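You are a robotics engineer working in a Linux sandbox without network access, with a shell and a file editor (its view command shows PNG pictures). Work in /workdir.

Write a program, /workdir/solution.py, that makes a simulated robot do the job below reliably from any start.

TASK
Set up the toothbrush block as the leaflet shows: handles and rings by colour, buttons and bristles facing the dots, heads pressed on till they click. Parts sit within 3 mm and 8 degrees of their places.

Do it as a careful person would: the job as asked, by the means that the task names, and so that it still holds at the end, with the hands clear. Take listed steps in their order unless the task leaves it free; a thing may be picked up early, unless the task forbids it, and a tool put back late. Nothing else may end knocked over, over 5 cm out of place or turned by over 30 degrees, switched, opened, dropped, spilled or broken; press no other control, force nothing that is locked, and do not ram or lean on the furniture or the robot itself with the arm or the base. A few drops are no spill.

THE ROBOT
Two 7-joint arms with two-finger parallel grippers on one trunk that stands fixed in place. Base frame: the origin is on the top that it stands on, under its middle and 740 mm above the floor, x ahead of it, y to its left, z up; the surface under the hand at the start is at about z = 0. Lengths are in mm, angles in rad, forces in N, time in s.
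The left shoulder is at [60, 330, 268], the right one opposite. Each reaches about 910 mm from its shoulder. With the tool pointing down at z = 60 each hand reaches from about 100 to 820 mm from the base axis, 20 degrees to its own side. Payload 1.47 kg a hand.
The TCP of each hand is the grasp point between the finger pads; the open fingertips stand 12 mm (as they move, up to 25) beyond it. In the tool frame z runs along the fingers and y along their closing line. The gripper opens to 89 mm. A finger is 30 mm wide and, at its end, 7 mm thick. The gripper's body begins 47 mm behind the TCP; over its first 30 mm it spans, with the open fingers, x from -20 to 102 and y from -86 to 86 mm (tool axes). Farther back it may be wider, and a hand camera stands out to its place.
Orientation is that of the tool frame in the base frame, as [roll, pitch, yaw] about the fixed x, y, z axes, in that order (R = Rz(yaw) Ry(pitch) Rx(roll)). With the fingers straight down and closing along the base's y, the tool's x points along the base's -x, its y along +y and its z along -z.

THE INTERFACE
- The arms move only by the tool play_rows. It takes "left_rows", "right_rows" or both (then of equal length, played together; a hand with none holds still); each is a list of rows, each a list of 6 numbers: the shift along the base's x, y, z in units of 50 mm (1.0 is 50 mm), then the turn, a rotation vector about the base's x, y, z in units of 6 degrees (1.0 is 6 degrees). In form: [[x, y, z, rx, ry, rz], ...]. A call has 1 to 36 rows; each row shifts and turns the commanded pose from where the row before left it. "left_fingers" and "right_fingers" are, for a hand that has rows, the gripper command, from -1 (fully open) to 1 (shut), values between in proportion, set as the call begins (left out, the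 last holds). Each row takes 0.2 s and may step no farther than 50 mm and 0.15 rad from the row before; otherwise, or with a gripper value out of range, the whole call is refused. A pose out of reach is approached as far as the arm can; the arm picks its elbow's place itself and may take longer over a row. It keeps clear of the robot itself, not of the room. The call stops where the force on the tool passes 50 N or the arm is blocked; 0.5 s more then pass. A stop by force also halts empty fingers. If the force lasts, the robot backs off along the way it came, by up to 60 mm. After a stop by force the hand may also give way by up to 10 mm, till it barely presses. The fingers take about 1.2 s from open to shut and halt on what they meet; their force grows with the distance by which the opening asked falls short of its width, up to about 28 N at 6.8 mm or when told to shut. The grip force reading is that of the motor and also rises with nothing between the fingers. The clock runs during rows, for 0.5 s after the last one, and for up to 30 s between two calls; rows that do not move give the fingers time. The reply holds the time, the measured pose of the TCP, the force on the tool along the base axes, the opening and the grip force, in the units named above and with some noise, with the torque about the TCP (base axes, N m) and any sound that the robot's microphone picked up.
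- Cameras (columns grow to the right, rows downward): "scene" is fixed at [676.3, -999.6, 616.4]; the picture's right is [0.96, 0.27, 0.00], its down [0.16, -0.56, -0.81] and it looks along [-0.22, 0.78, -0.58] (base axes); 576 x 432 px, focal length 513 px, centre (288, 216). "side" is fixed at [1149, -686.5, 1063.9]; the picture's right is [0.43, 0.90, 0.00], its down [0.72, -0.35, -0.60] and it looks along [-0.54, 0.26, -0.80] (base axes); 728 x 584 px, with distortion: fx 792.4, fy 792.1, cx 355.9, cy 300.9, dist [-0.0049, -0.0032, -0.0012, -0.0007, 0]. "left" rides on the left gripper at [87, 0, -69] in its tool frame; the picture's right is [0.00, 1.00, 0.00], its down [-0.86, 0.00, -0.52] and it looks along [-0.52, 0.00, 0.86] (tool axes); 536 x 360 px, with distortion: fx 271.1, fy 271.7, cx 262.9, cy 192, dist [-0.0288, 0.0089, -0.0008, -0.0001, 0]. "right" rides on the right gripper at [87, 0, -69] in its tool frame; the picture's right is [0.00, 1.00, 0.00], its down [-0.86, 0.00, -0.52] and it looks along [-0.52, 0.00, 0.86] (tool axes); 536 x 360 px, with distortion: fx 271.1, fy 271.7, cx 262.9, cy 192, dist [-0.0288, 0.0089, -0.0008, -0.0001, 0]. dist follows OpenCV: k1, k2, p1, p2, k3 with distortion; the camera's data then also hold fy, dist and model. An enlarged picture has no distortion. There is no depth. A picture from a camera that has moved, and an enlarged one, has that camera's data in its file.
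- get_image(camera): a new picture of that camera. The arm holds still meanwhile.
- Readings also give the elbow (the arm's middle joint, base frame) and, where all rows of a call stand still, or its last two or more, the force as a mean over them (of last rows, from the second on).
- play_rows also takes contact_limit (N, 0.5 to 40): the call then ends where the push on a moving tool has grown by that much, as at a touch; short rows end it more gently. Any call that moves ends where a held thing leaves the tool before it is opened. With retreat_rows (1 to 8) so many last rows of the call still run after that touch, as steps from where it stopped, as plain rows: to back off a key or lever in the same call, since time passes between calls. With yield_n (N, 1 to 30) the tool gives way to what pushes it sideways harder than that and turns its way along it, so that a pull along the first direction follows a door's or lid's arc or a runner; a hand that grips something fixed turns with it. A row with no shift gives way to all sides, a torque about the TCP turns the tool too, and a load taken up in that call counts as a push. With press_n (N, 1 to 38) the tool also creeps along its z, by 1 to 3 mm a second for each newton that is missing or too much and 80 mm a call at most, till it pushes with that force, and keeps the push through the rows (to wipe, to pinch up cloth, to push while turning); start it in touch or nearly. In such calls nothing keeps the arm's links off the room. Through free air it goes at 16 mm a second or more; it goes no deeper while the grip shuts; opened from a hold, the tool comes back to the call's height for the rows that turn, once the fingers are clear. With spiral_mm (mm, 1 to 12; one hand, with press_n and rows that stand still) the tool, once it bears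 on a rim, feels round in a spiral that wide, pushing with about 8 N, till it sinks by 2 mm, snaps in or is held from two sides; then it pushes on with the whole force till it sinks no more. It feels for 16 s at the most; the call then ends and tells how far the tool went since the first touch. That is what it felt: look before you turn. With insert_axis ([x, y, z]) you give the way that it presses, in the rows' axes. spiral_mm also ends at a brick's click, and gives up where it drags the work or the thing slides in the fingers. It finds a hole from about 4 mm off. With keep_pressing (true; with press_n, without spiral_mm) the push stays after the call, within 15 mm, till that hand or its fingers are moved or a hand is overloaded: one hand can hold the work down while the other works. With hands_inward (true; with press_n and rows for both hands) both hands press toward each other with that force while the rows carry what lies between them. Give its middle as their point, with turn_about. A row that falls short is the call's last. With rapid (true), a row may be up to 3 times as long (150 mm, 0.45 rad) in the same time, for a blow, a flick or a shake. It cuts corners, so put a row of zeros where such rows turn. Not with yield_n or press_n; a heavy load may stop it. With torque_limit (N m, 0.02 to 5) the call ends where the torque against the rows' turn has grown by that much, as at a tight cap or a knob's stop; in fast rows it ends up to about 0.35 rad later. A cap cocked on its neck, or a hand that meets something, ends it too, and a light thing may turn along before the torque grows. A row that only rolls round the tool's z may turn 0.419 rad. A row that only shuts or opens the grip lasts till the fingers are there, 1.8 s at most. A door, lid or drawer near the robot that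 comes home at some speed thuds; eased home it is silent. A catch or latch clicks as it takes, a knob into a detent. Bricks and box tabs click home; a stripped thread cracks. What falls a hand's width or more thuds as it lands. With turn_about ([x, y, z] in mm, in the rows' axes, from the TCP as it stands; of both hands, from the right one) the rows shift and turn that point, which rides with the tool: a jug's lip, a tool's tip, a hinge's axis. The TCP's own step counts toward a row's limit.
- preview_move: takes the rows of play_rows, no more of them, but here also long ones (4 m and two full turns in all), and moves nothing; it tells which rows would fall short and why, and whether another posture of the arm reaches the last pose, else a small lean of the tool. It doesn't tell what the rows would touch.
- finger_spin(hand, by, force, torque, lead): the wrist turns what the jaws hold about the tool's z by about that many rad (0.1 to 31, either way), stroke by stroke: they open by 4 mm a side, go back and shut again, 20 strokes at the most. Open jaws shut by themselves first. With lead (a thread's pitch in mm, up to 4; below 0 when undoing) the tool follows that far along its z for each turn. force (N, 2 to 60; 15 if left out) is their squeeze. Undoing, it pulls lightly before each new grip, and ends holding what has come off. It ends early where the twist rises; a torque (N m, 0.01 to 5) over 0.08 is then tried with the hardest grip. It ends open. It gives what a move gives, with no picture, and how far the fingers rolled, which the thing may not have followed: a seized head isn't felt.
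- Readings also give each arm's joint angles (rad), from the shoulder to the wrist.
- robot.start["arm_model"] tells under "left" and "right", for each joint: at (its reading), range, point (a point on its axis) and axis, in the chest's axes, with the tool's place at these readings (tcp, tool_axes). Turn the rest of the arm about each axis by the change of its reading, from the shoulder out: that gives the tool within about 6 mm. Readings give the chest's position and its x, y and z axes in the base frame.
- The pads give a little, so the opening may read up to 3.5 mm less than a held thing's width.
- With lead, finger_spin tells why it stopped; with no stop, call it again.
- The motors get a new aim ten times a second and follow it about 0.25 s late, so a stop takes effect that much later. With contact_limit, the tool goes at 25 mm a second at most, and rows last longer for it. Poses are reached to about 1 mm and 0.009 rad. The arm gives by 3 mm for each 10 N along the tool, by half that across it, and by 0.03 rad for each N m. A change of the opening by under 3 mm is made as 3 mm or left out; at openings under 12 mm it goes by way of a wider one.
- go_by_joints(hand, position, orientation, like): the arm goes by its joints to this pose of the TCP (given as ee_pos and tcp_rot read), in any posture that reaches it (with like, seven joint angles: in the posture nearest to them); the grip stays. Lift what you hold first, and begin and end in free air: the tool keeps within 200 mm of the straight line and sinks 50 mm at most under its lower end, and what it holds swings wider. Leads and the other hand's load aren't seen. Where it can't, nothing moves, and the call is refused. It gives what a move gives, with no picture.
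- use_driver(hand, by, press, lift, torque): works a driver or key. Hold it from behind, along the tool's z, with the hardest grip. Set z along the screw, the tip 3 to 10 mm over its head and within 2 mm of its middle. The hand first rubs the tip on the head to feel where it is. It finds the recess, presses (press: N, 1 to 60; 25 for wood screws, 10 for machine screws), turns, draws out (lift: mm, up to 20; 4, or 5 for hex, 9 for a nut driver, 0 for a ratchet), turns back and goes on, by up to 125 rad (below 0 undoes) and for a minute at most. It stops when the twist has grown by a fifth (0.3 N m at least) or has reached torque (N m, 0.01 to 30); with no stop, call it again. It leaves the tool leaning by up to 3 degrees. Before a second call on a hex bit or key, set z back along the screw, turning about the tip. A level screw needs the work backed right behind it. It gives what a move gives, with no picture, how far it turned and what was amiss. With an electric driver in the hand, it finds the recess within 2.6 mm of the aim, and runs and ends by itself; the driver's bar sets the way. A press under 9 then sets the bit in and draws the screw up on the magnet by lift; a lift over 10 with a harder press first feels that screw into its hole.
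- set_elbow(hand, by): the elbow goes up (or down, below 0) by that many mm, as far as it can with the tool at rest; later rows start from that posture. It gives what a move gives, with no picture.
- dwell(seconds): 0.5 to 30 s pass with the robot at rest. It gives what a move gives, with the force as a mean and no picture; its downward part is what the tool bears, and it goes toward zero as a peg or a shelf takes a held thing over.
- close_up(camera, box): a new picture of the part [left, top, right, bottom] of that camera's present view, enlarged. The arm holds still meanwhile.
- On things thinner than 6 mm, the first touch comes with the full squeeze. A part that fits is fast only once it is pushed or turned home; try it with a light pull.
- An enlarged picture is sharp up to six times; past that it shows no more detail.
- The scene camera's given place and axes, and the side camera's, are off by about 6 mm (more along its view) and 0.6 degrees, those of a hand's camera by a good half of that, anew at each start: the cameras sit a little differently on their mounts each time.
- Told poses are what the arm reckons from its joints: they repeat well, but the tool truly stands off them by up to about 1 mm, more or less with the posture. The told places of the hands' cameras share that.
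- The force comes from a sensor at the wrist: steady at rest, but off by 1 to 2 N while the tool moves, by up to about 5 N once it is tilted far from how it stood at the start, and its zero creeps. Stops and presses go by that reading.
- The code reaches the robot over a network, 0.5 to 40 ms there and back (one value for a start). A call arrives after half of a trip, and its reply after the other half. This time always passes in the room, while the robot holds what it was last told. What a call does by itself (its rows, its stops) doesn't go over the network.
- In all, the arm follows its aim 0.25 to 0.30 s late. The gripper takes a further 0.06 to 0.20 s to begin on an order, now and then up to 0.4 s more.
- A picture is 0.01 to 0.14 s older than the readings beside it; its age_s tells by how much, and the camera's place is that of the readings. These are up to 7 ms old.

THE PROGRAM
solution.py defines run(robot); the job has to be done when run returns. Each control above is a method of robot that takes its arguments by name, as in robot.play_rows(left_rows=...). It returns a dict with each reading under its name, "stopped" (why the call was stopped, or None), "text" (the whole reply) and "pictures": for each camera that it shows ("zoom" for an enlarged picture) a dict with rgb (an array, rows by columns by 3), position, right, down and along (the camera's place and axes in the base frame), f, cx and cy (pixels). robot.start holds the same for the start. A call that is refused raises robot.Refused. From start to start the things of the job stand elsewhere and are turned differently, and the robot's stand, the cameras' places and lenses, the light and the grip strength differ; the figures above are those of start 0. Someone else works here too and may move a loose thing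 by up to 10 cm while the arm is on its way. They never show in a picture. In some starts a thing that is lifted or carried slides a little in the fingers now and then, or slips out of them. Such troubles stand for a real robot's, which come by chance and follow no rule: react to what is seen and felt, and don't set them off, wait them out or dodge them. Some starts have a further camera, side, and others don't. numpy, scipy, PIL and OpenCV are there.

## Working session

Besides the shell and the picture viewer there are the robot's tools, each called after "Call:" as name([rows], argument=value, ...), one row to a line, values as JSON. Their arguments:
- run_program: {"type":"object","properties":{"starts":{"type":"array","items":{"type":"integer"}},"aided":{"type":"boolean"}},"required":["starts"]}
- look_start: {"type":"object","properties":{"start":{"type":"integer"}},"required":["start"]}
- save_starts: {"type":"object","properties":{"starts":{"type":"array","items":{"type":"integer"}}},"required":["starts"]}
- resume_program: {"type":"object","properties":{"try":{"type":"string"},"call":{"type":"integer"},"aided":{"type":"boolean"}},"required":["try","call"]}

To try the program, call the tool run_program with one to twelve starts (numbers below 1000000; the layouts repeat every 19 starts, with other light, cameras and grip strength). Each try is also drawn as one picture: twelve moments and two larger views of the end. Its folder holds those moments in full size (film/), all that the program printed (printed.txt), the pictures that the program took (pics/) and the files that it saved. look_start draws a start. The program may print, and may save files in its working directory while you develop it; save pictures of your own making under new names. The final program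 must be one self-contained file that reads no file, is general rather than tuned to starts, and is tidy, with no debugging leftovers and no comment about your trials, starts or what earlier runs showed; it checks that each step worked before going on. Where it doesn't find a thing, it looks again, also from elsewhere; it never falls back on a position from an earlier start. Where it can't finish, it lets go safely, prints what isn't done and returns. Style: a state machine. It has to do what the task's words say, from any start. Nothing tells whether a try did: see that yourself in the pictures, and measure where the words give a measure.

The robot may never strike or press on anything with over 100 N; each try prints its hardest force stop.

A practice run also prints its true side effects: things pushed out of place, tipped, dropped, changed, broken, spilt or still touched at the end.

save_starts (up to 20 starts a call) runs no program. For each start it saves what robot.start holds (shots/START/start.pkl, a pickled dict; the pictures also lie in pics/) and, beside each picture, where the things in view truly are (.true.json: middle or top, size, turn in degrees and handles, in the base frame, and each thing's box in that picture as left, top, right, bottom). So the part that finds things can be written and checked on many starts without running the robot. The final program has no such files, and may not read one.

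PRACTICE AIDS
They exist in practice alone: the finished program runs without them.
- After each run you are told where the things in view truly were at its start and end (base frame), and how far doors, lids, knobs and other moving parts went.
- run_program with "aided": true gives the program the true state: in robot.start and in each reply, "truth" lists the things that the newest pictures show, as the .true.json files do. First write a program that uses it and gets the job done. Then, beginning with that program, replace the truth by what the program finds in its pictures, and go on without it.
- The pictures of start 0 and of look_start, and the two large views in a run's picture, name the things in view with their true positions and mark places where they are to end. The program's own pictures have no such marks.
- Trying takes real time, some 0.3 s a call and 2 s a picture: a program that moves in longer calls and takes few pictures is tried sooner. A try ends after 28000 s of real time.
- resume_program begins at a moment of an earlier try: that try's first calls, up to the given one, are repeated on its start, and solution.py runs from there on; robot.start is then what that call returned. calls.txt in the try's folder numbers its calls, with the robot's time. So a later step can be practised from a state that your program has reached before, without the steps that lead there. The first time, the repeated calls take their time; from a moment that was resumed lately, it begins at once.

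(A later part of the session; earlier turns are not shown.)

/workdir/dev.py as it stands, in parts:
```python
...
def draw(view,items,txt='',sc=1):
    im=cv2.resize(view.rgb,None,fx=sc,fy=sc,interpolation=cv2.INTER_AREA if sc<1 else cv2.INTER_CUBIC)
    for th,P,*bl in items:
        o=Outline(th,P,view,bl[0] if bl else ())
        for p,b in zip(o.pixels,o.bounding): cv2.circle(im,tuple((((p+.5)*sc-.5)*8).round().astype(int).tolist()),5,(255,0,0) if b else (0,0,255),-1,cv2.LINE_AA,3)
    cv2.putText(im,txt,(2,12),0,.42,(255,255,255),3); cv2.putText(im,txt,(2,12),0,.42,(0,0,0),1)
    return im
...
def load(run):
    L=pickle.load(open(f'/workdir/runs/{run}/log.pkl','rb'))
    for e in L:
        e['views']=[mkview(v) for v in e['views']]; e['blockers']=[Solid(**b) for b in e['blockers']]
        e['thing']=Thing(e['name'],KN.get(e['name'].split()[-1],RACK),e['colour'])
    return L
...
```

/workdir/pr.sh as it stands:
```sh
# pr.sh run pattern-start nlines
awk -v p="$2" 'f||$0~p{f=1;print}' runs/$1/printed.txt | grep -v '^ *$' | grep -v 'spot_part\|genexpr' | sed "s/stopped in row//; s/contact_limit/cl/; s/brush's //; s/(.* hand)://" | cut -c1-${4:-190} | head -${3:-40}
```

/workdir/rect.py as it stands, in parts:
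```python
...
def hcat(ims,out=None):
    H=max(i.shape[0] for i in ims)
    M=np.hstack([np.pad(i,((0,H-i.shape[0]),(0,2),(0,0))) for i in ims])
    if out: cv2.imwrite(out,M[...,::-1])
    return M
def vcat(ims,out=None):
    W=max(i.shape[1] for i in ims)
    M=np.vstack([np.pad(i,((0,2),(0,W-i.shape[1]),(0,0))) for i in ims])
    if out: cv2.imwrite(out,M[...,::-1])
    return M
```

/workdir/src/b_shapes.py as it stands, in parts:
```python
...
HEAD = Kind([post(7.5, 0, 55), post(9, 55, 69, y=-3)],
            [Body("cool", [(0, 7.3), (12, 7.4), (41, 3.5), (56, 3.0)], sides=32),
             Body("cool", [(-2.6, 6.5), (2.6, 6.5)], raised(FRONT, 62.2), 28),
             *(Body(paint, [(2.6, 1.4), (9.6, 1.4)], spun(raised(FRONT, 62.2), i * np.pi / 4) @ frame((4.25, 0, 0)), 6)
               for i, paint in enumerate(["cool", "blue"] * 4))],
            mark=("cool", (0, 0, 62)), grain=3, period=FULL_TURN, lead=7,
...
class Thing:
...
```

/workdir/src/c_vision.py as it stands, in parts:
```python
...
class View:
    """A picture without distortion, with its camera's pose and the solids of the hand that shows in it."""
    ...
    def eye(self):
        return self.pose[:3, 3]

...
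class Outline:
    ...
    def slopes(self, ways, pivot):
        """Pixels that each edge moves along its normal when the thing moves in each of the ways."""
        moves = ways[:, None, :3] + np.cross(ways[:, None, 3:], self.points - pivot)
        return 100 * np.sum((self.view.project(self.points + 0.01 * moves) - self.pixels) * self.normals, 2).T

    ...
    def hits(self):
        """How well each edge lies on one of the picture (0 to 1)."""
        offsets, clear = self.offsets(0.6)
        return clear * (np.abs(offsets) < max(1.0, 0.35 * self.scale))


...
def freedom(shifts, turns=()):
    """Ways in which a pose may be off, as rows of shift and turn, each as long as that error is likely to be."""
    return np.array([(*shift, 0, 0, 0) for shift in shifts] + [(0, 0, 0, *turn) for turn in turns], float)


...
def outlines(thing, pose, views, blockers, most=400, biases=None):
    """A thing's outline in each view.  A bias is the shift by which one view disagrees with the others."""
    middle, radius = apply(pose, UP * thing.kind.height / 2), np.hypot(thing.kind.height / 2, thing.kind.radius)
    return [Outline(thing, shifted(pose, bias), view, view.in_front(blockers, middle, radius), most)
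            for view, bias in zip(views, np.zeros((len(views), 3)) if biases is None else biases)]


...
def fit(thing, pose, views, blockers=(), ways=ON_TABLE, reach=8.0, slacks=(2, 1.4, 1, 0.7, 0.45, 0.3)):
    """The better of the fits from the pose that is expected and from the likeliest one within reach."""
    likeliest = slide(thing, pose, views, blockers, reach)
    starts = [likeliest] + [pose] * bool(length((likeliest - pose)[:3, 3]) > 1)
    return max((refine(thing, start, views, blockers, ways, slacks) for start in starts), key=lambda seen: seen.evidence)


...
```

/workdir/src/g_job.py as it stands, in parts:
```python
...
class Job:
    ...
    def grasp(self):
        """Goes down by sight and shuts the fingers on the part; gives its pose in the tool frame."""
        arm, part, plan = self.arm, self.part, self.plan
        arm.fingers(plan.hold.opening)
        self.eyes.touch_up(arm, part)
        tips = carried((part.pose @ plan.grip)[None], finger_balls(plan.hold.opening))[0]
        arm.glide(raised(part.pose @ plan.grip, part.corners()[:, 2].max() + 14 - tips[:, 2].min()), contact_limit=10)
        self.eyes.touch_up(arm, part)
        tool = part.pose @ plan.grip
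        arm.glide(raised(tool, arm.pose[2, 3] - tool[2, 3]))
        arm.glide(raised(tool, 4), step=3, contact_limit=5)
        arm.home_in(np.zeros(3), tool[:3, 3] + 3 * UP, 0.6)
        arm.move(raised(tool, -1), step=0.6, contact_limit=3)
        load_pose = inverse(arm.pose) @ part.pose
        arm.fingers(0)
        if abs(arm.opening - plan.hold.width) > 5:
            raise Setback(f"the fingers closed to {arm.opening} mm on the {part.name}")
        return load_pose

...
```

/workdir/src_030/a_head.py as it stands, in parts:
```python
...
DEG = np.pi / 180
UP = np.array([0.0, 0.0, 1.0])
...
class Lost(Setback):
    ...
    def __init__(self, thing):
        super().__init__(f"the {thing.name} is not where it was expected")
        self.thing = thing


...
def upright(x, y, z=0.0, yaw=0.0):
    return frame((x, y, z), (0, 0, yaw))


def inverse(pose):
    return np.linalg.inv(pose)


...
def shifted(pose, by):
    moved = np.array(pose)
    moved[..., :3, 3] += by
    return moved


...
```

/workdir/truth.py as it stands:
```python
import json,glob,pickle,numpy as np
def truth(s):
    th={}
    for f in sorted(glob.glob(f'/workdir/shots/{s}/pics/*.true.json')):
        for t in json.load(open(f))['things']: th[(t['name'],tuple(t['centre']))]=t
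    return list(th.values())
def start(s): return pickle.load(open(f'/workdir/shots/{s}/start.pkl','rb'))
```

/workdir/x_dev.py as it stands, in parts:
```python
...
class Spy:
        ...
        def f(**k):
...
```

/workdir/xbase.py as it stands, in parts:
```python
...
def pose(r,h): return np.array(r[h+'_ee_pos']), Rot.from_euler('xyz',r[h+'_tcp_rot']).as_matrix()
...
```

Call:
run_program(starts=[51,52], aided=true)

```text
start 51: the program ran to its end; ended at 4241 s after 2592 calls; force stops 1, the hardest at 50 N; side effects: ts handle1 was dropped, not set down; ts paste was dropped, not set down; ts handle2 was dropped, not set down; picture: runs/033_start51/film.png
truly, at the start (base frame, mm): toothbrush block middle [332.0, -217.0, 15.0], turned -44.0 degrees; teal toothbrush handle middle [175.0, -222.0, 79.0], turned -37.0 degrees; teal marker ring middle [417.0, -376.0, 3.0], turned -29.0 degrees; brush cover middle [657.0, -600.0, 18.0], turned -93.0 degrees; pink toothbrush handle middle [288.0, -9.0, 79.0], turned -84.0 degrees; pink marker ring middle [640.0, -481.0, 3.0], turned 90.0 degrees; brush cover middle [429.0, -98.0, 18.0], turned -43.0 degrees; rinsing beaker middle [666.0, -276.0, 43.0], turned -46.0 degrees; mint toothpaste tube middle [213.0, 92.0, 65.0], turned -175.0 degrees; brush head middle [470.0, -385.0, 44.0], turned -75.0 degrees; brush head middle [506.0, -421.0, 44.0], turned -10.0 degrees; leaflet middle [571.0, 19.0, 133.0], turned -45.0 degrees
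truly, at the end (base frame, mm): toothbrush block middle [332.0, -216.0, 15.0], turned -45.0 degrees; teal toothbrush handle middle [357.0, -404.0, 79.0], turned 165.0 degrees; teal marker ring middle [357.0, -404.0, 135.0], turned -138.0 degrees; brush cover middle [308.0, -189.0, 198.0], turned 121.0 degrees; pink toothbrush handle middle [307.0, -190.0, 86.0], turned -42.0 degrees; pink marker ring middle [307.0, -190.0, 142.0], turned 67.0 degrees; brush cover middle [455.0, -48.0, 18.0], turned -7.0 degrees; rinsing beaker middle [395.0, -278.0, 50.0], turned 42.0 degrees; mint toothpaste tube middle [348.0, -231.0, 72.0], turned -44.0 degrees; brush head middle [307.0, -190.0, 179.0], turned -43.0 degrees; brush head middle [357.0, -403.0, 179.0], turned 168.0 degrees; leaflet middle [571.0, 19.0, 133.0], turned -45.0 degrees

start 52: the program ran to its end; ended at 2052 s after 1269 calls; force stops 0; side effects: none; picture: runs/033_start52/film.png
truly, at the start (base frame, mm): toothbrush block middle [322.0, -157.0, 15.0], turned -164.0 degrees; teal toothbrush handle middle [275.0, -23.0, 79.0], turned -44.0 degrees; teal marker ring middle [415.0, -467.0, 3.0], turned 106.0 degrees; brush cover middle [523.0, -550.0, 18.0], turned 69.0 degrees; pink toothbrush handle middle [159.0, -4.0, 79.0], turned -45.0 degrees; pink marker ring middle [559.0, -502.0, 13.0], turned -48.0 degrees; brush cover middle [483.0, -249.0, 18.0], turned -171.0 degrees; rinsing beaker middle [548.0, -319.0, 43.0], turned 64.0 degrees; mint toothpaste tube middle [63.0, -219.0, 65.0], turned -154.0 degrees; brush head middle [470.0, -385.0, 44.0], turned -75.0 degrees; brush head middle [506.0, -421.0, 44.0], turned -10.0 degrees; leaflet middle [621.0, -31.0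, 133.0], turned -41.0 degrees
truly, at the end (base frame, mm): toothbrush block middle [322.0, -157.0, 15.0], turned -164.0 degrees; teal toothbrush handle middle [415.0, -131.0, 86.0], turned -163.0 degrees; teal marker ring middle [415.0, -131.0, 142.0], turned 141.0 degrees; brush cover middle [356.0, -147.0, 198.0], turned -65.0 degrees; pink toothbrush handle middle [356.0, -147.0, 86.0], turned -164.0 degrees; pink marker ring middle [357.0, -147.0, 142.0], turned -101.0 degrees; brush cover middle [415.0, -130.0, 198.0], turned 134.0 degrees; rinsing beaker middle [237.0, -181.0, 50.0], turned 113.0 degrees; mint toothpaste tube middle [296.0, -151.0, 85.0], turned 15.0 degrees; brush head middle [356.0, -146.0, 179.0], turned -164.0 degrees; brush head middle [415.0, -130.0, 179.0], turned -165.0 degrees; leaflet middle [621.0, -31.0, 133.0], turned -41.0 degrees
```

```bash
cd /workdir; python3 dg.py '033_*' -a | sed 's/is not where it was expected/LOST/; s/ *!/!/' | tr '\n' ' ' | sed 's/==/\n==/g' | cut -c1-6500
```

```text
== runs/033_start51 | teha#119 R1.5/12  !DROP: teal handle travel [ 231. -172.  187.]  thud@  !PLACE: the teal handle LOST !MEASURE: the teal handle LOST !MEASURE: the teal handle LOST !MEASURE: the teal handle LOST  | teha#380 R14.3/97RELAY  !PICK: the teal handle LOST !MEASURE: the teal handle LOST !MEASURE: the teal handle LOST !MEASURE: the teal handle LOST !MEASURE: the teal handle LOST !MEASURE: the teal handle LOST !MEASURE: the teal handle LOST  | teha#771 R16.3/113RELAY  !PICK: the teal handle LOST  | teha#828 R16.2/112RELAY  !PICK: the teal handle LOST !MEASURE: the teal handle LOST !MEASURE: the teal handle LOST !MEASURE: the teal handle LOST  | teha#1037 R14.5/105RELAY | teha#1076 R6.6/54  !PLACE: the teal handle does not go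 into its seat  | teha#1219 R8.0/55 [-0.7 -0.1 0. ] y-68.0 PLAN | teha#1255 R1.9/0 [ 0.1 -0.5 0. ] y0.7  | piha#1293 R0.9/0  !DROP: pink handle lift [280. -16. 181.]  thud, thud@  !PLACE: the pink handle LOST  | piha#1350 R12.9/90RELAY | piha#1380 R11.2/55RELAY | piha#1408 R0.9/0 [0.1 0.5 0. ] y-0.0  | teri#1444 R1.8/0  !DROP: teal ring lift [ 412. -376.  182.]  thud@  !PLACE: the teal ring LOST  | teri#1498 R1.9/0 [ 0. -0.7 0. ]  | piri#1535 R1.3/0  !DROP: pink ring lift [ 643. -478.  181.]  thud@  !PLACE: the pink ring LOST  | piri#1586 R1.3/0 [-0.1 -0.3 0. ]  | tehe#1620 R1.6/0  !DROP: teal head lineup [ 265. -145.  202.] !PLACE: the teal ring LOST  thud@  !MEASURE: the teal ring LOST !MEASURE: the teal handle LOST  | teha#1909 R12.6/55RELAY  !SKIP: teal handle !SKIP: teal ring !SKIP: teal head !SKIP: teal cover  | pihe#1940 R1.8/0  !DROP: pink head travel [ 426. -298.  194.]  thud@  !PLACE: the pink head LOST  | pihe#1988 R10.6/84RELAY thud@  !PLACE: the pink head LOST  | pihe#2032 R6.6/35 [ 0.4 -0.1 6.6] y-5.0/1.8 TURN [0. 0.2 4.9] y1.9/1.6 PRESS snap20 [0.1 0.2 0. ] y0.7/1.9  | pico#2136 R0.8/0  !DROP: pink cover lift [ 654. -600.  181.]  thud@  !PLACE: the pink cover LOST  | pico#2182 R10.2/78RELAY thud@  !PLACE: the pink cover LOST  | pico#2220 DRAG | pico#2235 DRAG | pico#2250 R6.9/55  !PLACE: the pink cover does not go into its seat  | pico#2365 R7.8/55 [0.3 0.7 0. ]  | tu#2406 R2.2/12  !DROP: tube travel [363. -90. 222.]  thud@  !PLACE: the tube LOST  | tu#2449 R12.4/52 [-0.6 0.4 0. ] y-0.3  | be#2507 R0.9/0  !DROP: beaker travel [ 452. -290.  200.]  thud@  !PLACE: the beaker LOST  | be#2541 R7.0/54 [-0.6 -0.7 0. ]   !The block is set up. 
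== runs/033_start52 | teha#49 R0.9/0  !DROP: teal handle lineup [ 415. -130.   66.] !PLACE: the teal handle LOST  [-0.2 0.1 0. ] y-7.1 TURN [0.6 0.5 0. ] y-0.8  | piha#143 R0.9/0  !DROP: pink handle over [ 357. -155.  180.] !PLACE: the pink handle LOST  [0.2 0.3 0. ] y-9.4 TURN [0.9 0.8 0. ] y-0.2  | teri#212 R1.2/0  !DROP: teal ring lift [ 416. -466.  180.]  thud@  !PLACE: the teal ring LOST  | teri#260 R1.2/0 [-0.5 0.2 0. ]  | piri#301 R2.0/0  !DROP: pink ring travel [ 499. -276.  203.]  thud@  !PLACE: the pink ring LOST  | piri#343 R2.3/12 [-0.9 -0.6 0. ]  | tehe#374 R1.6/0  !DROP: teal head lift [ 507. -417.  180.]  thud@  !PLACE: the teal head LOST  | tehe#415 R10.7/91RELAY | tehe#442 R7.9/36 [ 0.4 -0.4 7.8] y-5.2/-2.5 PRESS snap27 [ 0.6 0.1 -0. ] y-5.4/-2.6 TURN [0.6 0.2 0. ] y-1.7/1.1  | pihe#549 R1.6/0  !DROP: pink head over [ 352. -151.  197.]  thud@  !PLACE: the pink head LOST !MEASURE: the pink head LOST  | pihe#621 R9.9/76RELAY | pihe#650 R10.0/76RELAY | pihe#676 R7.4/43 [-0.1 0.4 7.3] y-1.1/0.3 PRESS snap20 [0.1 0.5 0. ] y-0.2/0.0  | teco#754 R0.9/0  !DROP: teal cover over [ 415. -131.  244.] !PLACE: the teal cover LOST  [-0.4 -1. 0. ]  | pico#795 R0.8/0  !DROP: pink cover travel [ 478. -270.  232.]  thud@  !PLACE: the pink cover LOST  | pico#832 R5.8/54 [-4.7 0.1 1.4] PLAN | pico#867 R0.8/0 [-0.3 -0.6 0. ]  | tu#907 R7.8/24  !DROP: tube lineup [ 301. -162.   62.] !PLACE: the tube LOST !MEASURE: the tube LOST !SURVEY: not found: tube !MEASURE: the tube LOST !SKIP: tube !SURVEY: not found: tube  | be#1223 R0.8/0  !DROP: beaker lineup [ 238. -181.   63.] !PLACE: the beaker LOST  [-0.6 -0.5 0. ]   !The block is set up. 
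```

```bash
cd /workdir && ls runs/033_start51/ | tr '\n' ' '; n=$(grep -n "^DROP" runs/033_start51/printed.txt | head -1 | cut -d: -f1); tail -n +$n runs/033_start51/printed.txt | grep -v " confirm \|^RECOVER \|^REVIEW \|^SURVEY \|^MEASURE \|p0.[0-5]. s0.[0-3]" | cut -c1-150 | head -56
```

```text
calls.txt film film.png log.pkl pics printed.txt solution.py DROP: teal handle travel [ 231. -172.  187.]
    #137 place  [222.6, -180.1, 299.9] F [-0.2, 0.1, -0.1] w 38.8  {'heard': 'thud'}
    #139 place  [222.2, -180.5, 315.2] F [-0.1, 0.0, -0.2] w 0.0  
PLACE: the teal handle is not where it was expected
  [81] #183 spot_parts teal handle 1 p0.89 s0.42 sh0.62 d 0.9 1.0 1.9 err 11.1 13.9 -23.5 y172.9 t91.4/71
  [83] #185 spot_parts teal handle 1 p0.83 s0.53 sh0.88 d -5.7 -2.1 0.1 err -17.6 -13.5 -23.5 y-7.6 t90.1/71
  [84] #186 spot_parts teal handle 1 p0.77 s0.49 sh0.70 d -7.0 -9.3 -0.6 err -4.5 -3.0 -23.5 y-6.1 t89.5/71
  [85] #187 spot_parts teal handle 1 p0.78 s0.45 sh0.88 d 0.3 3.1 4.1 err 3.1 3.3 -13.5 y146.2 t93.0/71
  [86] #188 spot_parts teal handle 1 p0.71 s0.55 sh0.77 d -12.0 -4.9 -5.6 err -2.3 -1.8 -13.5 y-104.9 t86.0/71
  [87] #189 spot_parts teal handle 1 p0.89 s0.73 sh0.84 d 0.2 -3.6 -1.6 err -22.0 -20.5 -13.5 y-6.5 t88.8/71
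  [88] #193 measure teal handle 1 p0.57 s0.46 sh0.29 d -2.3 2.0 -2.8 err -27.3 -15.1 -13.5 y-9.6 t86.8/71
  [89] #198 measure teal handle 2 p0.75 s0.62 sh0.78 d -0.1 -1.6 1.9 err -26.7 -17.4 -10.5 y-9.9 t86.0/71
  [90] #200 measure teal handle 3 p0.54 s0.41 sh0.79 d 2.6 1.6 1.6 err -25.2 -15.8 -9.6 y-10.3 t86.4/71
MEASURE: the teal handle is not where it was expected
  [103] #244 spot_parts teal handle 1 p0.76 s0.45 sh0.85 d 7.4 7.7 1.5 err 0.6 4.6 -23.5 y-178.0 t91.1/72
  [104] #245 spot_parts teal handle 1 p0.85 s0.54 sh0.86 d -5.8 -2.0 -2.1 err -18.5 -13.5 -23.5 y-8.4 t88.5/72
  [105] #246 spot_parts teal handle 1 p0.72 s0.47 sh0.72 d -6.9 -9.1 -0.7 err -5.1 -3.1 -23.5 y83.9 t89.5/72
  [106] #247 spot_parts teal handle 1 p0.64 s0.29 sh0.65 d 0.0 3.0 1.8 err 9.8 11.7 -23.5 y-165.6 t91.3/72
  [107] #250 measure teal handle 1 p0.75 s0.51 sh0.27 d -14.2 -5.8 -2.1 err -36.1 -15.4 -23.5 y-12.0 t87.0/72
  [108] #255 measure teal handle 2 p0.75 s0.58 sh0.78 d 1.1 -6.0 14.0 err -33.8 -22.9 -11.9 y-119.6 t88.7/72
MEASURE: the teal handle is not where it was expected
  [122] #300 spot_parts teal handle 1 p0.89 s0.46 sh0.66 d 3.4 4.0 1.3 err 8.8 12.6 -22.5 y172.9 t90.9/72
  [123] #301 spot_parts teal handle 1 p0.84 s0.51 sh0.86 d 7.6 4.9 1.0 err -15.3 -12.4 -22.5 y11.5 t90.7/72
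  [124] #302 spot_parts teal handle 1 p0.74 s0.50 sh0.60 d -2.2 0.2 -1.7 err -3.5 1.2 -22.5 y-7.5 t88.8/72
  [125] #303 spot_parts teal handle 1 p0.62 s0.47 sh0.60 d -6.8 -5.9 -2.5 err 7.5 11.6 -22.5 y-8.5 t88.2/72
  [126] #304 spot_parts teal handle 1 p0.77 s0.47 sh0.89 d -0.3 3.0 1.9 err 1.8 2.9 -12.5 y146.0 t91.3/72
  [127] #305 spot_parts teal handle 1 p0.75 s0.49 sh0.74 d -8.0 -3.0 -4.1 err -0.7 1.5 -12.5 y-7.0 t87.0/72
  [128] #306 spot_parts teal handle 1 p0.89 s0.76 sh0.84 d 0.5 -3.7 -0.0 err -23.0 -20.4 -12.5 y-6.7 t90.0/72
  [129] #309 measure teal handle 1 p0.57 s0.46 sh0.31 d 0.4 2.2 -1.0 err -26.1 -14.2 -12.5 y-10.5 t89.2/72
  [130] #314 measure teal handle 2 p0.71 s0.64 sh0.85 d 1.6 5.5 -10.8 err -19.5 -11.7 -8.2 y-9.2 t78.2/72
  [131] #316 measure teal handle 3 p0.47 s0.42 sh0.88 d 3.1 3.5 -1.7 err -16.8 -8.1 -10.7 y-10.5 t78.8/72
MEASURE: the teal handle is not where it was expected
  [144] #355 spot_parts teal handle 1 p0.89 s0.45 sh0.64 d 0.9 0.5 1.0 err 10.3 13.1 -22.5 y-168.6 t90.7/72
  [145] #356 spot_parts teal handle 1 p0.85 s0.50 sh0.86 d 7.7 4.4 0.5 err -15.2 -12.9 -22.5 y-5.4 t90.4/72
  [146] #357 spot_parts teal handle 1 p0.77 s0.51 sh0.65 d -10.9 -4.1 -4.7 err -7.6 -3.5 -22.5 y-6.1 t86.6/72
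  [147] #358 spot_parts teal handle 1 p0.60 s0.48 sh0.56 d -0.4 -1.7 -1.2 err 17.5 20.2 -22.5 y-8.2 t89.2/72
  [148] #359 spot_parts teal handle 1 p0.80 s0.47 sh0.89 d 2.4 -0.1 3.1 err 3.6 4.6 -12.5 y-176.0 t92.2/72
  [149] #360 spot_parts teal handle 1 p0.75 s0.52 sh0.78 d -10.9 -5.0 -4.1 err -2.5 -1.7 -12.5 y-111.7 t87.0/72
  [151] #362 spot_parts teal handle 1 p0.89 s0.60 sh0.87 d 0.2 -4.2 -4.4 err -10.5 -9.5 -12.5 y12.8 t86.8/72
  [152] #365 measure teal handle 1 p0.99 s0.70 sh0.50 d 7.9 7.7 -2.8 err -6.4 2.8 -12.5 y-36.6 t84.7/72
  [153] #369 measure teal handle 2 p0.79 s0.56 sh0.95 d -5.3 -4.0 -3.5 err -4.2 -4.6 0.3 y-23.7 t72.6/72
MAKE_PLAN teal handle #380 799s
  plan right 14.3 (100, 26.5, 10, 0, None, 9) lean 97 [ 0.8 -0.9  0.   2.7 -0.   1.8 -0. ] [ 1.4 -0.4  0.   2.4 -0.1  1.1 -1. ] RELAY [79. 66. 14.]
PICK teal handle #380 809s
  [154] #383 touch_up teal handle 1 p0.74 s0.74 sh0.56 d 3.5 5.0 0.0 err -0.6 0.5 0.3 y65.6 t72.6/73
PICK: the teal handle is not where it was expected
  [165] #418 spot_parts teal handle 1 p0.85 s0.52 sh0.85 d 7.1 3.9 -0.6 err -15.7 -13.4 -21.5 y-5.2 t89.6/73
  [166] #419 spot_parts teal handle 1 p0.76 s0.44 sh0.85 d 7.4 7.2 2.2 err 0.6 4.1 -21.5 y-149.9 t91.6/73
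  [167] #420 spot_parts teal handle 1 p0.75 s0.52 sh0.61 d -6.0 -0.4 -0.4 err -3.3 0.7 -21.5 y-7.1 t89.7/73
  [168] #421 spot_parts teal handle 1 p0.61 s0.34 sh0.69 d -0.4 1.0 2.7 err 8.9 10.1 -21.5 y-146.1 t91.9/73
  [169] #422 spot_parts teal handle 1 p0.78 s0.50 sh0.90 d 1.4 4.0 1.9 err 3.5 4.0 -11.5 y-176.8 t91.4/73
  [170] #423 spot_parts teal handle 1 p0.75 s0.49 sh0.77 d -7.0 -2.9 -2.4 err 0.2 1.7 -11.5 y-6.1 t88.3/73
  [171] #424 spot_parts teal handle 1 p0.91 s0.71 sh0.88 d -6.3 -11.0 -2.8 err -17.5 -15.9 -11.5 y-14.2 t87.9/73
MEASURE: the teal handle is not where it was expected
  [183] #467 spot_parts teal handle 1 p0.81 s0.50 sh0.78 d 6.9 5.9 2.5 err 4.0 6.8 -21.5 y174.2 t91.8/73
  [184] #468 spot_parts teal handle 1 p0.85 s0.51 sh0.87 d 7.0 3.2 1.0 err -15.9 -14.1 -21.5 y-5.5 t90.7/73
```

View /workdir/runs/033_start51/film.png

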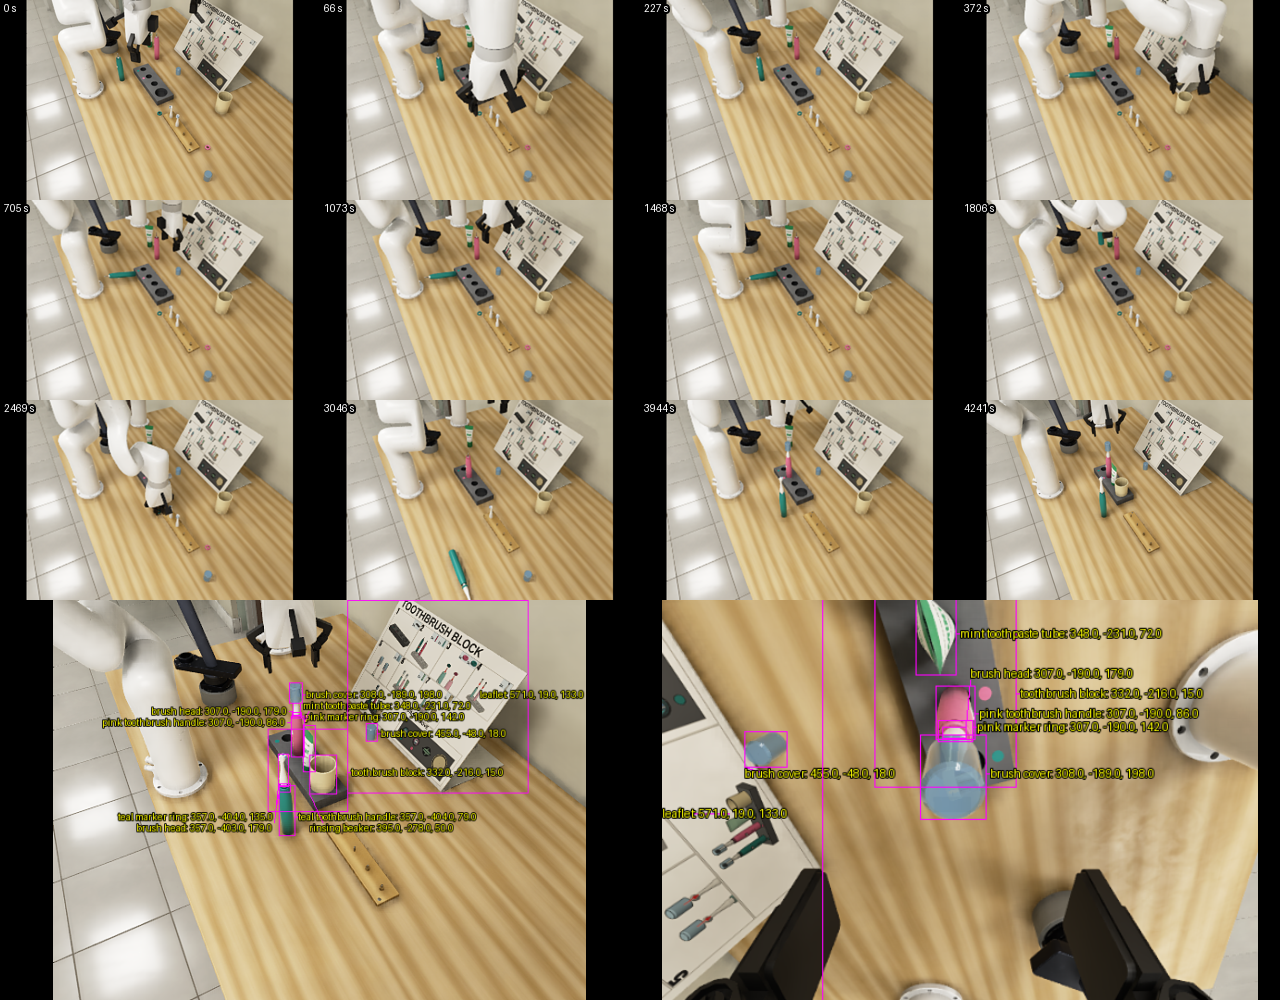

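```bash
cd /workdir && R=runs/033_start51/printed.txt; F='s/brush.s //; s/stopped in row //; s/(right hand)//; s/contact_limit/cl/'; grep -B3 -A14 "^DROP: teal brush.s head" $R | sed "$F" | cut -c1-170; echo ......; grep -B14 -A1 "thud" $R | sed -n '/DROP: teal brush.s head/,$p' | head -0; grep -n "thud\|50 N\|passed" $R | sed "$F" | cut -c1-170; echo .....; grep -B28 "PLACE: the teal handle does not" $R | sed "$F" | cut -c1-130 | head -16; echo ....; grep -B28 "PLACE: the pink brush.s cover does not" $R | sed "$F"| cut -c1-130 | head -16
```

```text
  [506] #1623 touch_up teal head 1 p0.86 s0.77 sh0.99 d -0.1 0.1 0.0 err -0.7 0.3 0.3 y0.1 t0.0/0
  [507] #1625 touch_up teal head 1 p0.85 s0.70 sh0.99 d 0.5 -0.6 0.0 err -0.1 -0.3 0.3 y0.1 t0.0/0
    #1629 grasp  [506.1, -420.4, 37.6] F [-0.8, -1.2, -0.5] w 14.3  
DROP: teal head lineup [ 265. -145.  202.]
    #1637 place  [264.7, -145.4, 244.2] F [-0.9, -1.4, -0.5] w 14.3  
PLACE teal head #1637 2561s
  [508] #1641 see_held teal head 2 p0.34 s0.46 sh0.24 d 0.4 0.4 5.7 err -0.5 0.2 20.4 y-5.1 t0.4/2
  [509] #1641 see_load teal ring 2 p0.49 s0.69 sh1.00 d -0.3 -0.5 0.0 err -0.6 -0.6 0.0 y-0.0 t0.0/180
  [510] #1644 see_held teal head 2 p0.34 s0.50 sh0.25 d 0.1 0.1 -1.0 err 0.2 0.1 19.7 y-5.2 t0.3/2
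  [511] #1644 see_load teal ring 2 p0.30 s0.42 sh0.96 d 0.7 0.1 0.0 err -0.8 -0.4 0.0 y-0.0 t0.0/180
    #1650 insert {'cl': 4} [263.2, -146.1, 193.3] F [-0.7, -1.0, 0.7] w 14.3 5 : TOUCH 
  [512] #1653 see_held teal head 2 p0.31 s0.43 sh0.25 d 0.1 0.1 0.0 err -0.2 0.1 19.0 y-5.2 t0.4/2
  [513] #1653 see_load teal ring 2 p0.30 s0.40 sh0.96 d -2.7 -0.8 0.0 err -1.5 0.8 -2.0 y0.0 t0.0/179
    #1657 insert {'cl': 4} [260.5, -147.3, 193.4] F [-0.3, -0.8, 0.2] w 14.3 5 : TOUCH 
  [514] #1660 see_held teal head 2 p0.48 s0.47 sh0.20 d 0.4 0.2 0.0 err -0.2 0.1 19.7 y-5.0 t0.5/2
  [515] #1660 see_load teal ring 2 p0.31 s0.35 sh0.96 d -1.5 -0.1 0.0 err -1.1 0.7 -2.0 y-0.0 t0.0/178
    #1666 insert {'cl': 4} [260.1, -145.8, 193.6] F [-0.5, -1.1, 0.4] w 14.3 5 : TOUCH 
  [516] #1669 see_held teal head 2 p0.64 s0.69 sh0.21 d 0.9 0.4 0.0 err 0.6 0.6 18.9 y-5.2 t0.6/2
......
80:    #137 place  [222.6, -180.1, 299.9] F [-0.2, 0.1, -0.1] w 38.8  {'heard': 'thud'}
574:    #1311 place  [288.0, -9.9, 294.9] F [-0.3, -1.5, -0.5] w 38.8  {'heard': 'thud, thud'}
646:    #1461 place  [416.9, -376.6, 206.5] F [-0.6, -1.6, 0.0] w 32.0  {'heard': 'thud'}
692:    #1549 place  [639.4, -480.2, 206.1] F [-0.5, -1.5, -0.2] w 31.3  {'heard': 'thud'}
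766:    #1703 let_go  [505.7, -420.0, 236.8] F [-0.8, -1.1, -0.5] w 35.4  {'heard': 'thud'}
904:    #1959 place  [428.8, -299.2, 221.9] F [-0.4, -1.8, -0.3] w 26.5  {'heard': 'thud'}
926:    #2001 <genexpr>  [537.7, -233.6, 207.2] F [-0.2, -1.7, -0.7] w 0.0 stopped : the held thing left the tool {'heard': 'thud'}
997:    #2151 place  [656.4, -598.7, 217.8] F [0.6, -1.1, -0.1] w 38.4  {'heard': 'thud'}
1018:    #2195 <genexpr>  [543.7, -262.9, 209.1] F [0.7, -0.8, -0.3] w 0.0 stopped : the held thing left the tool {'heard': 'thud'}
1035:    #2226 drag {'cl': 12} [407.1, -362.7, 50.7] F [0.8, -1.3, -0.2] w 0.0 10 : the force on the tool passed its limit at 50 N (the readings are from after the stop) 
1122:    #2425 place  [339.6, -85.4, 352.8] F [0.6, -1.3, -0.4] w 20.4  {'heard': 'thud'}
1167:    #2525 place  [436.4, -274.1, 282.5] F [0.1, -1.1, -0.3] w 68.3  {'heard': 'thud'}
.....
  [371] #1081 touch_up teal handle 1 p0.77 s0.79 sh1.00 d 1.6 -0.9 0.0 err 1.0 -0.9 0.2 y100.8 t89.4/90
    #1090 grasp  [149.9, 9.1, 30.3] F [-0.4, -1.0, 0.6] w 27.2  
PLACE teal handle #1092 1937s
  [372] #1097 see_held teal handle 2 p0.56 s0.87 sh1.00 d 0.7 -0.9 0.1 err 0.8 0.4 2.3 y95.7 t1.0/1
  [373] #1097 see_load block 2 p0.79 s0.47 sh0.05 d 3.5 4.1 0.0 err 2.4 2.1 0.0 y1.9 t0.0/0
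  [374] #1100 see_held teal handle 2 p0.61 s0.83 sh1.00 d -0.0 -0.1 -0.7 err 1.3 -0.1 1.3 y95.6 t0.5/1
  [375] #1100 see_load block 2 p0.75 s0.53 sh0.05 d 3.8 3.6 0.0 err 2.7 1.6 0.0 y1.9 t0.0/0
    #1106 insert {'cl': 4} [269.7, -161.9, 121.7] F [-1.0, -1.5, -0.1] w 27.2 5 : TOUCH 
  [376] #1109 see_held teal handle 2 p0.60 s0.87 sh1.00 d -0.2 0.4 -0.0 err 0.2 0.4 1.5 y95.7 t0.5/1
  [377] #1109 see_load block 2 p0.77 s0.61 sh0.06 d 3.4 4.0 0.0 err 2.2 2.0 0.0 y1.9 t0.0/0
    #1113 insert {'cl': 4} [269.8, -162.8, 121.6] F [-0.6, -1.0, -0.2] w 27.2 5 : TOUCH 
  [378] #1116 see_held teal handle 2 p0.59 s0.84 sh1.00 d -0.2 -0.2 -0.0 err 0.6 1.0 1.4 y95.7 t0.5/1
  [379] #1116 see_load block 2 p0.76 s0.53 sh0.05 d 3.4 4.0 0.0 err 2.2 2.0 0.0 y1.9 t0.0/0
    #1122 insert {'cl': 4} [272.0, -161.0, 121.6] F [-0.2, -1.0, 0.0] w 26.9 4 : TOUCH 
  [380] #1125 see_held teal handle 2 p0.65 s0.83 sh1.00 d -0.0 0.0 0.0 err 0.2 0.5 0.6 y95.7 t0.5/1
  [381] #1125 see_load block 2 p0.68 s0.55 sh0.06 d 2.5 2.3 0.0 err 1.4 0.2 0.0 y1.9 t0.0/0
....
  [698] #2256 touch_up pink cover 1 p0.79 s0.97 sh1.00 d 0.8 0.5 0.0 err 0.9 0.4 -0.0 y0.0 t89.6/90
    #2265 grasp  [417.0, -365.8, 30.0] F [0.8, -1.4, 0.0] w 26.5  
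PLACE pink cover #2267 3531s
  [699] #2272 see_held pink cover 2 p1.00 s0.96 sh0.97 d 0.3 -0.2 0.6 err -0.5 -0.4 1.9 y0.0 t0.7/1
  [700] #2272 see_load pink head 2 p0.98 s0.72 sh0.19 d -0.2 -0.0 0.0 err -0.9 0.6 -0.2 y-0.4 t0.0/0
  [701] #2275 see_held pink cover 2 p1.00 s1.00 sh0.97 d 0.2 -0.1 0.8 err 0.1 0.0 2.4 y-0.0 t0.1/0
  [702] #2275 see_load pink head 2 p1.00 s0.78 sh0.06 d 0.2 -0.0 0.0 err -0.7 0.6 -0.2 y-0.4 t0.0/0
    #2279 insert {'cl': 4} [303.8, -205.5, 208.2] F [0.6, -1.4, 0.2] w 26.5 31 : TOUCH 
  [703] #2282 see_held pink cover 2 p1.00 s1.00 sh0.97 d -0.1 0.1 -0.0 err 0.0 -0.1 2.6 y-0.0 t0.1/0
  [704] #2282 see_load pink head 2 p0.00 s0.00 sh0.00 d 0.0 0.0 0.0 err -0.9 0.6 -0.2 y-0.4 t0.0/0
    #2287 insert {'cl': 4} [303.3, -205.6, 208.3] F [0.4, -1.2, -0.1] w 26.5 7 : TOUCH 
  [705] #2290 see_held pink cover 2 p1.00 s1.00 sh0.97 d -0.1 0.1 -0.0 err 0.4 -0.2 2.9 y-0.0 t0.1/0
  [706] #2290 see_load pink head 2 p0.00 s0.00 sh0.00 d 0.0 0.0 0.0 err -0.9 -0.4 -0.2 y-0.4 t0.0/0
    #2293 insert {'cl': 4} [304.1, -204.6, 208.4] F [0.6, -1.5, -0.1] w 26.5 6 : TOUCH 
  [707] #2296 see_held pink cover 2 p1.00 s1.00 sh0.97 d 0.1 -0.0 0.0 err -0.2 -0.1 2.5 y-0.0 t0.1/0
  [708] #2296 see_load pink head 2 p0.93 s0.51 sh0.10 d 0.2 -0.6 0.0 err -0.7 -1.0 -0.2 y-0.4 t0.0/0
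```

```bash
cd /workdir && R=runs/033_start51/printed.txt; F='s/brush.s //; s/stopped in row //; s/(right hand)//; s/contact_limit/cl/'; sed -n '756,766p;1028,1044p' $R | sed "$F" | cut -c1-170; echo; R=runs/033_start52/printed.txt; sed -n '/^DROP: tube/,$p' $R | grep " tube " | sed "$F" | cut -c1-120 | head -14; sed -n 2222,2228p runs/033_start51/calls.txt; ls runs/033_start52/pics | wc -l
```

```text
  [520] #1687 see_held teal head 2 p0.66 s0.69 sh0.18 d 0.1 0.2 0.0 err 0.9 1.2 19.9 y-5.1 t1.2/2
  [521] #1687 see_load teal ring 2 p0.29 s0.34 sh0.97 d -3.4 -1.3 0.0 err -1.7 0.3 -2.0 y-0.0 t0.0/175
    #1693 insert {'cl': 4} [249.8, -150.1, 194.1] F [3.3, 0.7, 0.2] w 14.3 6 : TOUCH 
  [522] #1696 see_held teal head 2 p0.63 s0.68 sh0.19 d 0.2 -0.4 0.0 err 0.9 0.7 19.5 y-5.2 t1.5/2
  [523] #1696 see_load teal ring 2 p0.26 s0.29 sh0.97 d -3.6 -1.2 0.0 err -2.3 1.1 -4.0 y-0.0 t0.0/175
PLACE: the teal ring is not where it was expected
RECOVER teal head #1696 2629s
    #1697 put_back  [249.5, -150.0, 197.2] F [2.6, 0.6, 0.0] w 14.3  
    #1700 move {'cl': 8} [507.8, -421.1, 211.0] F [-0.7, -1.2, 0.5] w 13.9 1 : TOUCH 
    #1701 put_back {'cl': 4} [506.3, -419.7, 210.4] F [-0.8, -1.4, -0.9] w 13.9 2 : TOUCH 
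    #1703 let_go  [505.7, -420.0, 236.8] F [-0.8, -1.1, -0.5] w 35.4  {'heard': 'thud'}
MEASURE pink cover #2216 3466s
  [691] #2218 measure pink cover 1 p1.00 s0.90 sh1.00 d 0.8 0.3 -0.1 err -0.4 0.7 -0.5 y0.0 t89.0/90
  [692] #2220 measure pink cover 2 p0.99 s0.96 sh1.00 d 0.6 0.1 0.8 err 0.1 0.8 0.1 y-0.0 t89.8/90
MAKE_PLAN pink cover #2220 3471s
DRAG pink cover #2220 3472s
    #2222 drag  [409.5, -343.1, 232.0] F [0.8, -1.4, 0.0] w 0.0  
    #2224 drag {'cl': 3} [409.6, -344.7, 50.7] F [0.4, -1.3, 0.2] w 0.0 17 : TOUCH 
    #2226 drag {'cl': 12} [407.1, -362.7, 50.7] F [0.8, -1.3, -0.2] w 0.0 10 : the force on the tool passed its limit at 50 N (the readings are from after the stop) 
    #2228 let_go  [407.2, -362.3, 61.5] F [0.8, -1.1, -0.4] w 0.0  
MEASURE pink cover #2231 3488s
  [693] #2233 measure pink cover 1 p0.95 s0.94 sh0.96 d -1.5 1.4 0.1 err -0.8 0.0 1.0 y0.0 t90.1/90
  [694] #2235 measure pink cover 2 p0.98 s0.95 sh1.00 d 0.1 -0.3 -0.7 err -0.7 -0.2 0.5 y-0.0 t89.5/90
MAKE_PLAN pink cover #2235 3492s
DRAG pink cover #2235 3493s
    #2237 drag  [407.2, -358.6, 233.6] F [0.8, -0.8, -0.5] w 0.0  
    #2239 drag {'cl': 3} [407.2, -358.4, 53.2] F [0.9, -1.4, 0.2] w 0.0 17 : TOUCH 
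    #2243 let_go  [403.3, -378.5, 61.6] F [0.8, -1.4, -0.6] w 0.0  

DROP: tube lineup [ 301. -162.   62.]
PLACE: the tube is not where it was expected
RECOVER tube #924 1251s
REVIEW tube #928 1254s
SURVEY tube #936 1261s
MEASURE tube #936 1261s
  [254] #939 measure tube 1 p0.52 s0.37 sh0.85 d -3.6 -8.6 0.0 err -0.1 -20.4 -13.0 y-31.1 t1.1/13
  [255] #942 measure tube 2 p0.49 s0.49 sh0.82 d 6.2 -1.4 -12.2 err 2.9 -10.2 -26.3 y-10.1 t10.8/13
  [256] #945 measure tube 3 p0.46 s0.45 sh0.77 d 1.0 1.4 -2.6 err 3.6 -9.9 -28.8 y-10.2 t10.0/13
  [257] #948 measure tube 4 p0.44 s0.44 sh0.75 d 0.5 -0.4 -3.6 err 4.2 -10.6 -32.3 y-10.6 t9.7/13
  [258] #950 measure tube 5 p0.45 s0.44 sh0.72 d 0.1 0.3 0.2 err 4.2 -10.4 -32.2 y-10.2 t9.6/13
MEASURE: the tube is not where it was expected
RECOVER tube #952 1288s
REVIEW tube #956 1290s
2222 3661.9 s play_rows
2223 3669.4 s play_rows
2224 3673.3 s play_rows
2225 3674.0 s play_rows
2226 3676.7 s play_rows
2227 3678.2 s play_rows
2228 3678.9 s play_rows
922
```

```bash
cd /workdir && python3 -c "
import cv2
im=cv2.imread('runs/033_start52/film.png')[600:]; cv2.imwrite('pics/m.png',im)"
```

```text
(no output)
```

View /workdir/pics/m.png

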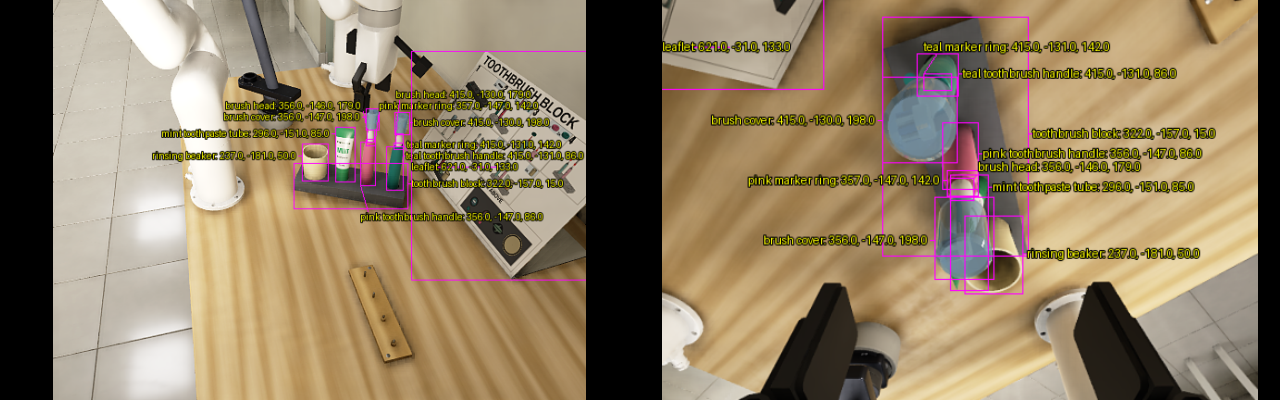

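```bash
cd /workdir && ls runs/033_start51/pics | sed -n '1,4p'; ls runs/033_start51/pics | wc -l; awk '$1<=1641 && ($4=="close_up"||$4=="get_image")' runs/033_start51/calls.txt | wc -l; python3 - <<'EOF'
import json,glob,cv2,numpy as np
fs=sorted(glob.glob('runs/033_start51/pics/*.json'),key=lambda f:int(f.split('/')[-1].split('_')[0]))
print(fs[-1], list(json.load(open(fs[-1]))))
EOF
```

```text
000_left.json
000_left.png
000_right.json
000_right.png
1734
574
runs/033_start51/pics/2661_zoom.json ['position', 'right', 'down', 'along', 'f', 'cx', 'cy', 'age_s']
```

```bash
cd /workdir && cat >> dev.py <<'EOF'
def picfiles(run):
    """call number -> picture file"""
    fs=sorted(glob.glob(f'/workdir/runs/{run}/pics/*.png'),key=lambda f:int(f.split('/')[-1].split('_')[0])); fs=[f for f in fs if '/000_' not in f]
    cs=[int(l.split()[0]) for l in open(f'/workdir/runs/{run}/calls.txt') if l.split()[-1] in('close_up','get_image')]
    assert len(fs)==len(cs),(len(fs),len(cs)); return dict(zip(cs,fs))
def fview(f,mount=np.eye(4),opening=89):
    d=json.load(open(f[:-4]+'.json')); d['rgb']=cv2.imread(f)[...,::-1]; return View(d,mount,opening)
EOF
cat > t33.py <<'EOF'
from dev import *
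L=load('033_start51'); v=L[-1]['views'][0]; mount=inverse(v.told)@v.pose
P=picfiles('033_start51'); vs=[fview(P[c],mount,14.3) for c in(1640,1641)]
th=Thing('head',HEAD); T=vs[0].tool
th.pose=upright(*T[:2,3],T[2,3]-(244.2-15-202+0.0),-44*DEG)
print(T[:3,3],th.pose[:3,3])
(ahead,across,_),axis=T[:3,:3].T,UP
ways=freedom([3*axis,across],[0.01*across,0.003*ahead,0.004*axis]); fs=[]
for slip in range(-21,7,3):
    seen=fit(th,shifted(th.pose,slip*axis),vs,[],ways,0); lines=outlines(th,seen.pose,vs,[]); fs.append(seen)
    telling=np.hstack([np.abs(l.slopes(ways[:1],0)[:,0])/l.scale for l in lines])
    print(slip,(seen.pose-th.pose)[2,3].round(1),'%.2f'%(np.hstack([l.hits() for l in lines])@telling/max(telling.sum(),1)),'p%.2f s%.2f ev%.0f'%(seen.painted,seen.sharp,seen.evidence))
vcat([hcat([draw(v,[(th,f.pose)]) for v in vs]) for f in(fs[2],fs[-1])],'pics/m.png')
EOF
python3 t33.py
```

```text
[ 264.12793458 -145.68330035  217.90703158] [ 264.12793458 -145.68330035  190.70703158]
-21 -19.5 0.39 p0.68 s0.47 ev29
-18 -17.6 0.41 p0.69 s0.48 ev34
-15 -15.5 0.54 p0.75 s0.54 ev53
-12 -13.8 0.39 p0.71 s0.50 ev36
-9 -10.2 0.35 p0.59 s0.53 ev26
-6 -6.8 0.24 p0.56 s0.32 ev-13
-3 -4.8 0.35 p0.50 s0.30 ev-19
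0 -2.4 0.26 p0.43 s0.35 ev-14
3 1.7 0.26 p0.26 s0.37 ev-17
6 5.7 0.38 p0.36 s0.47 ev-1
```

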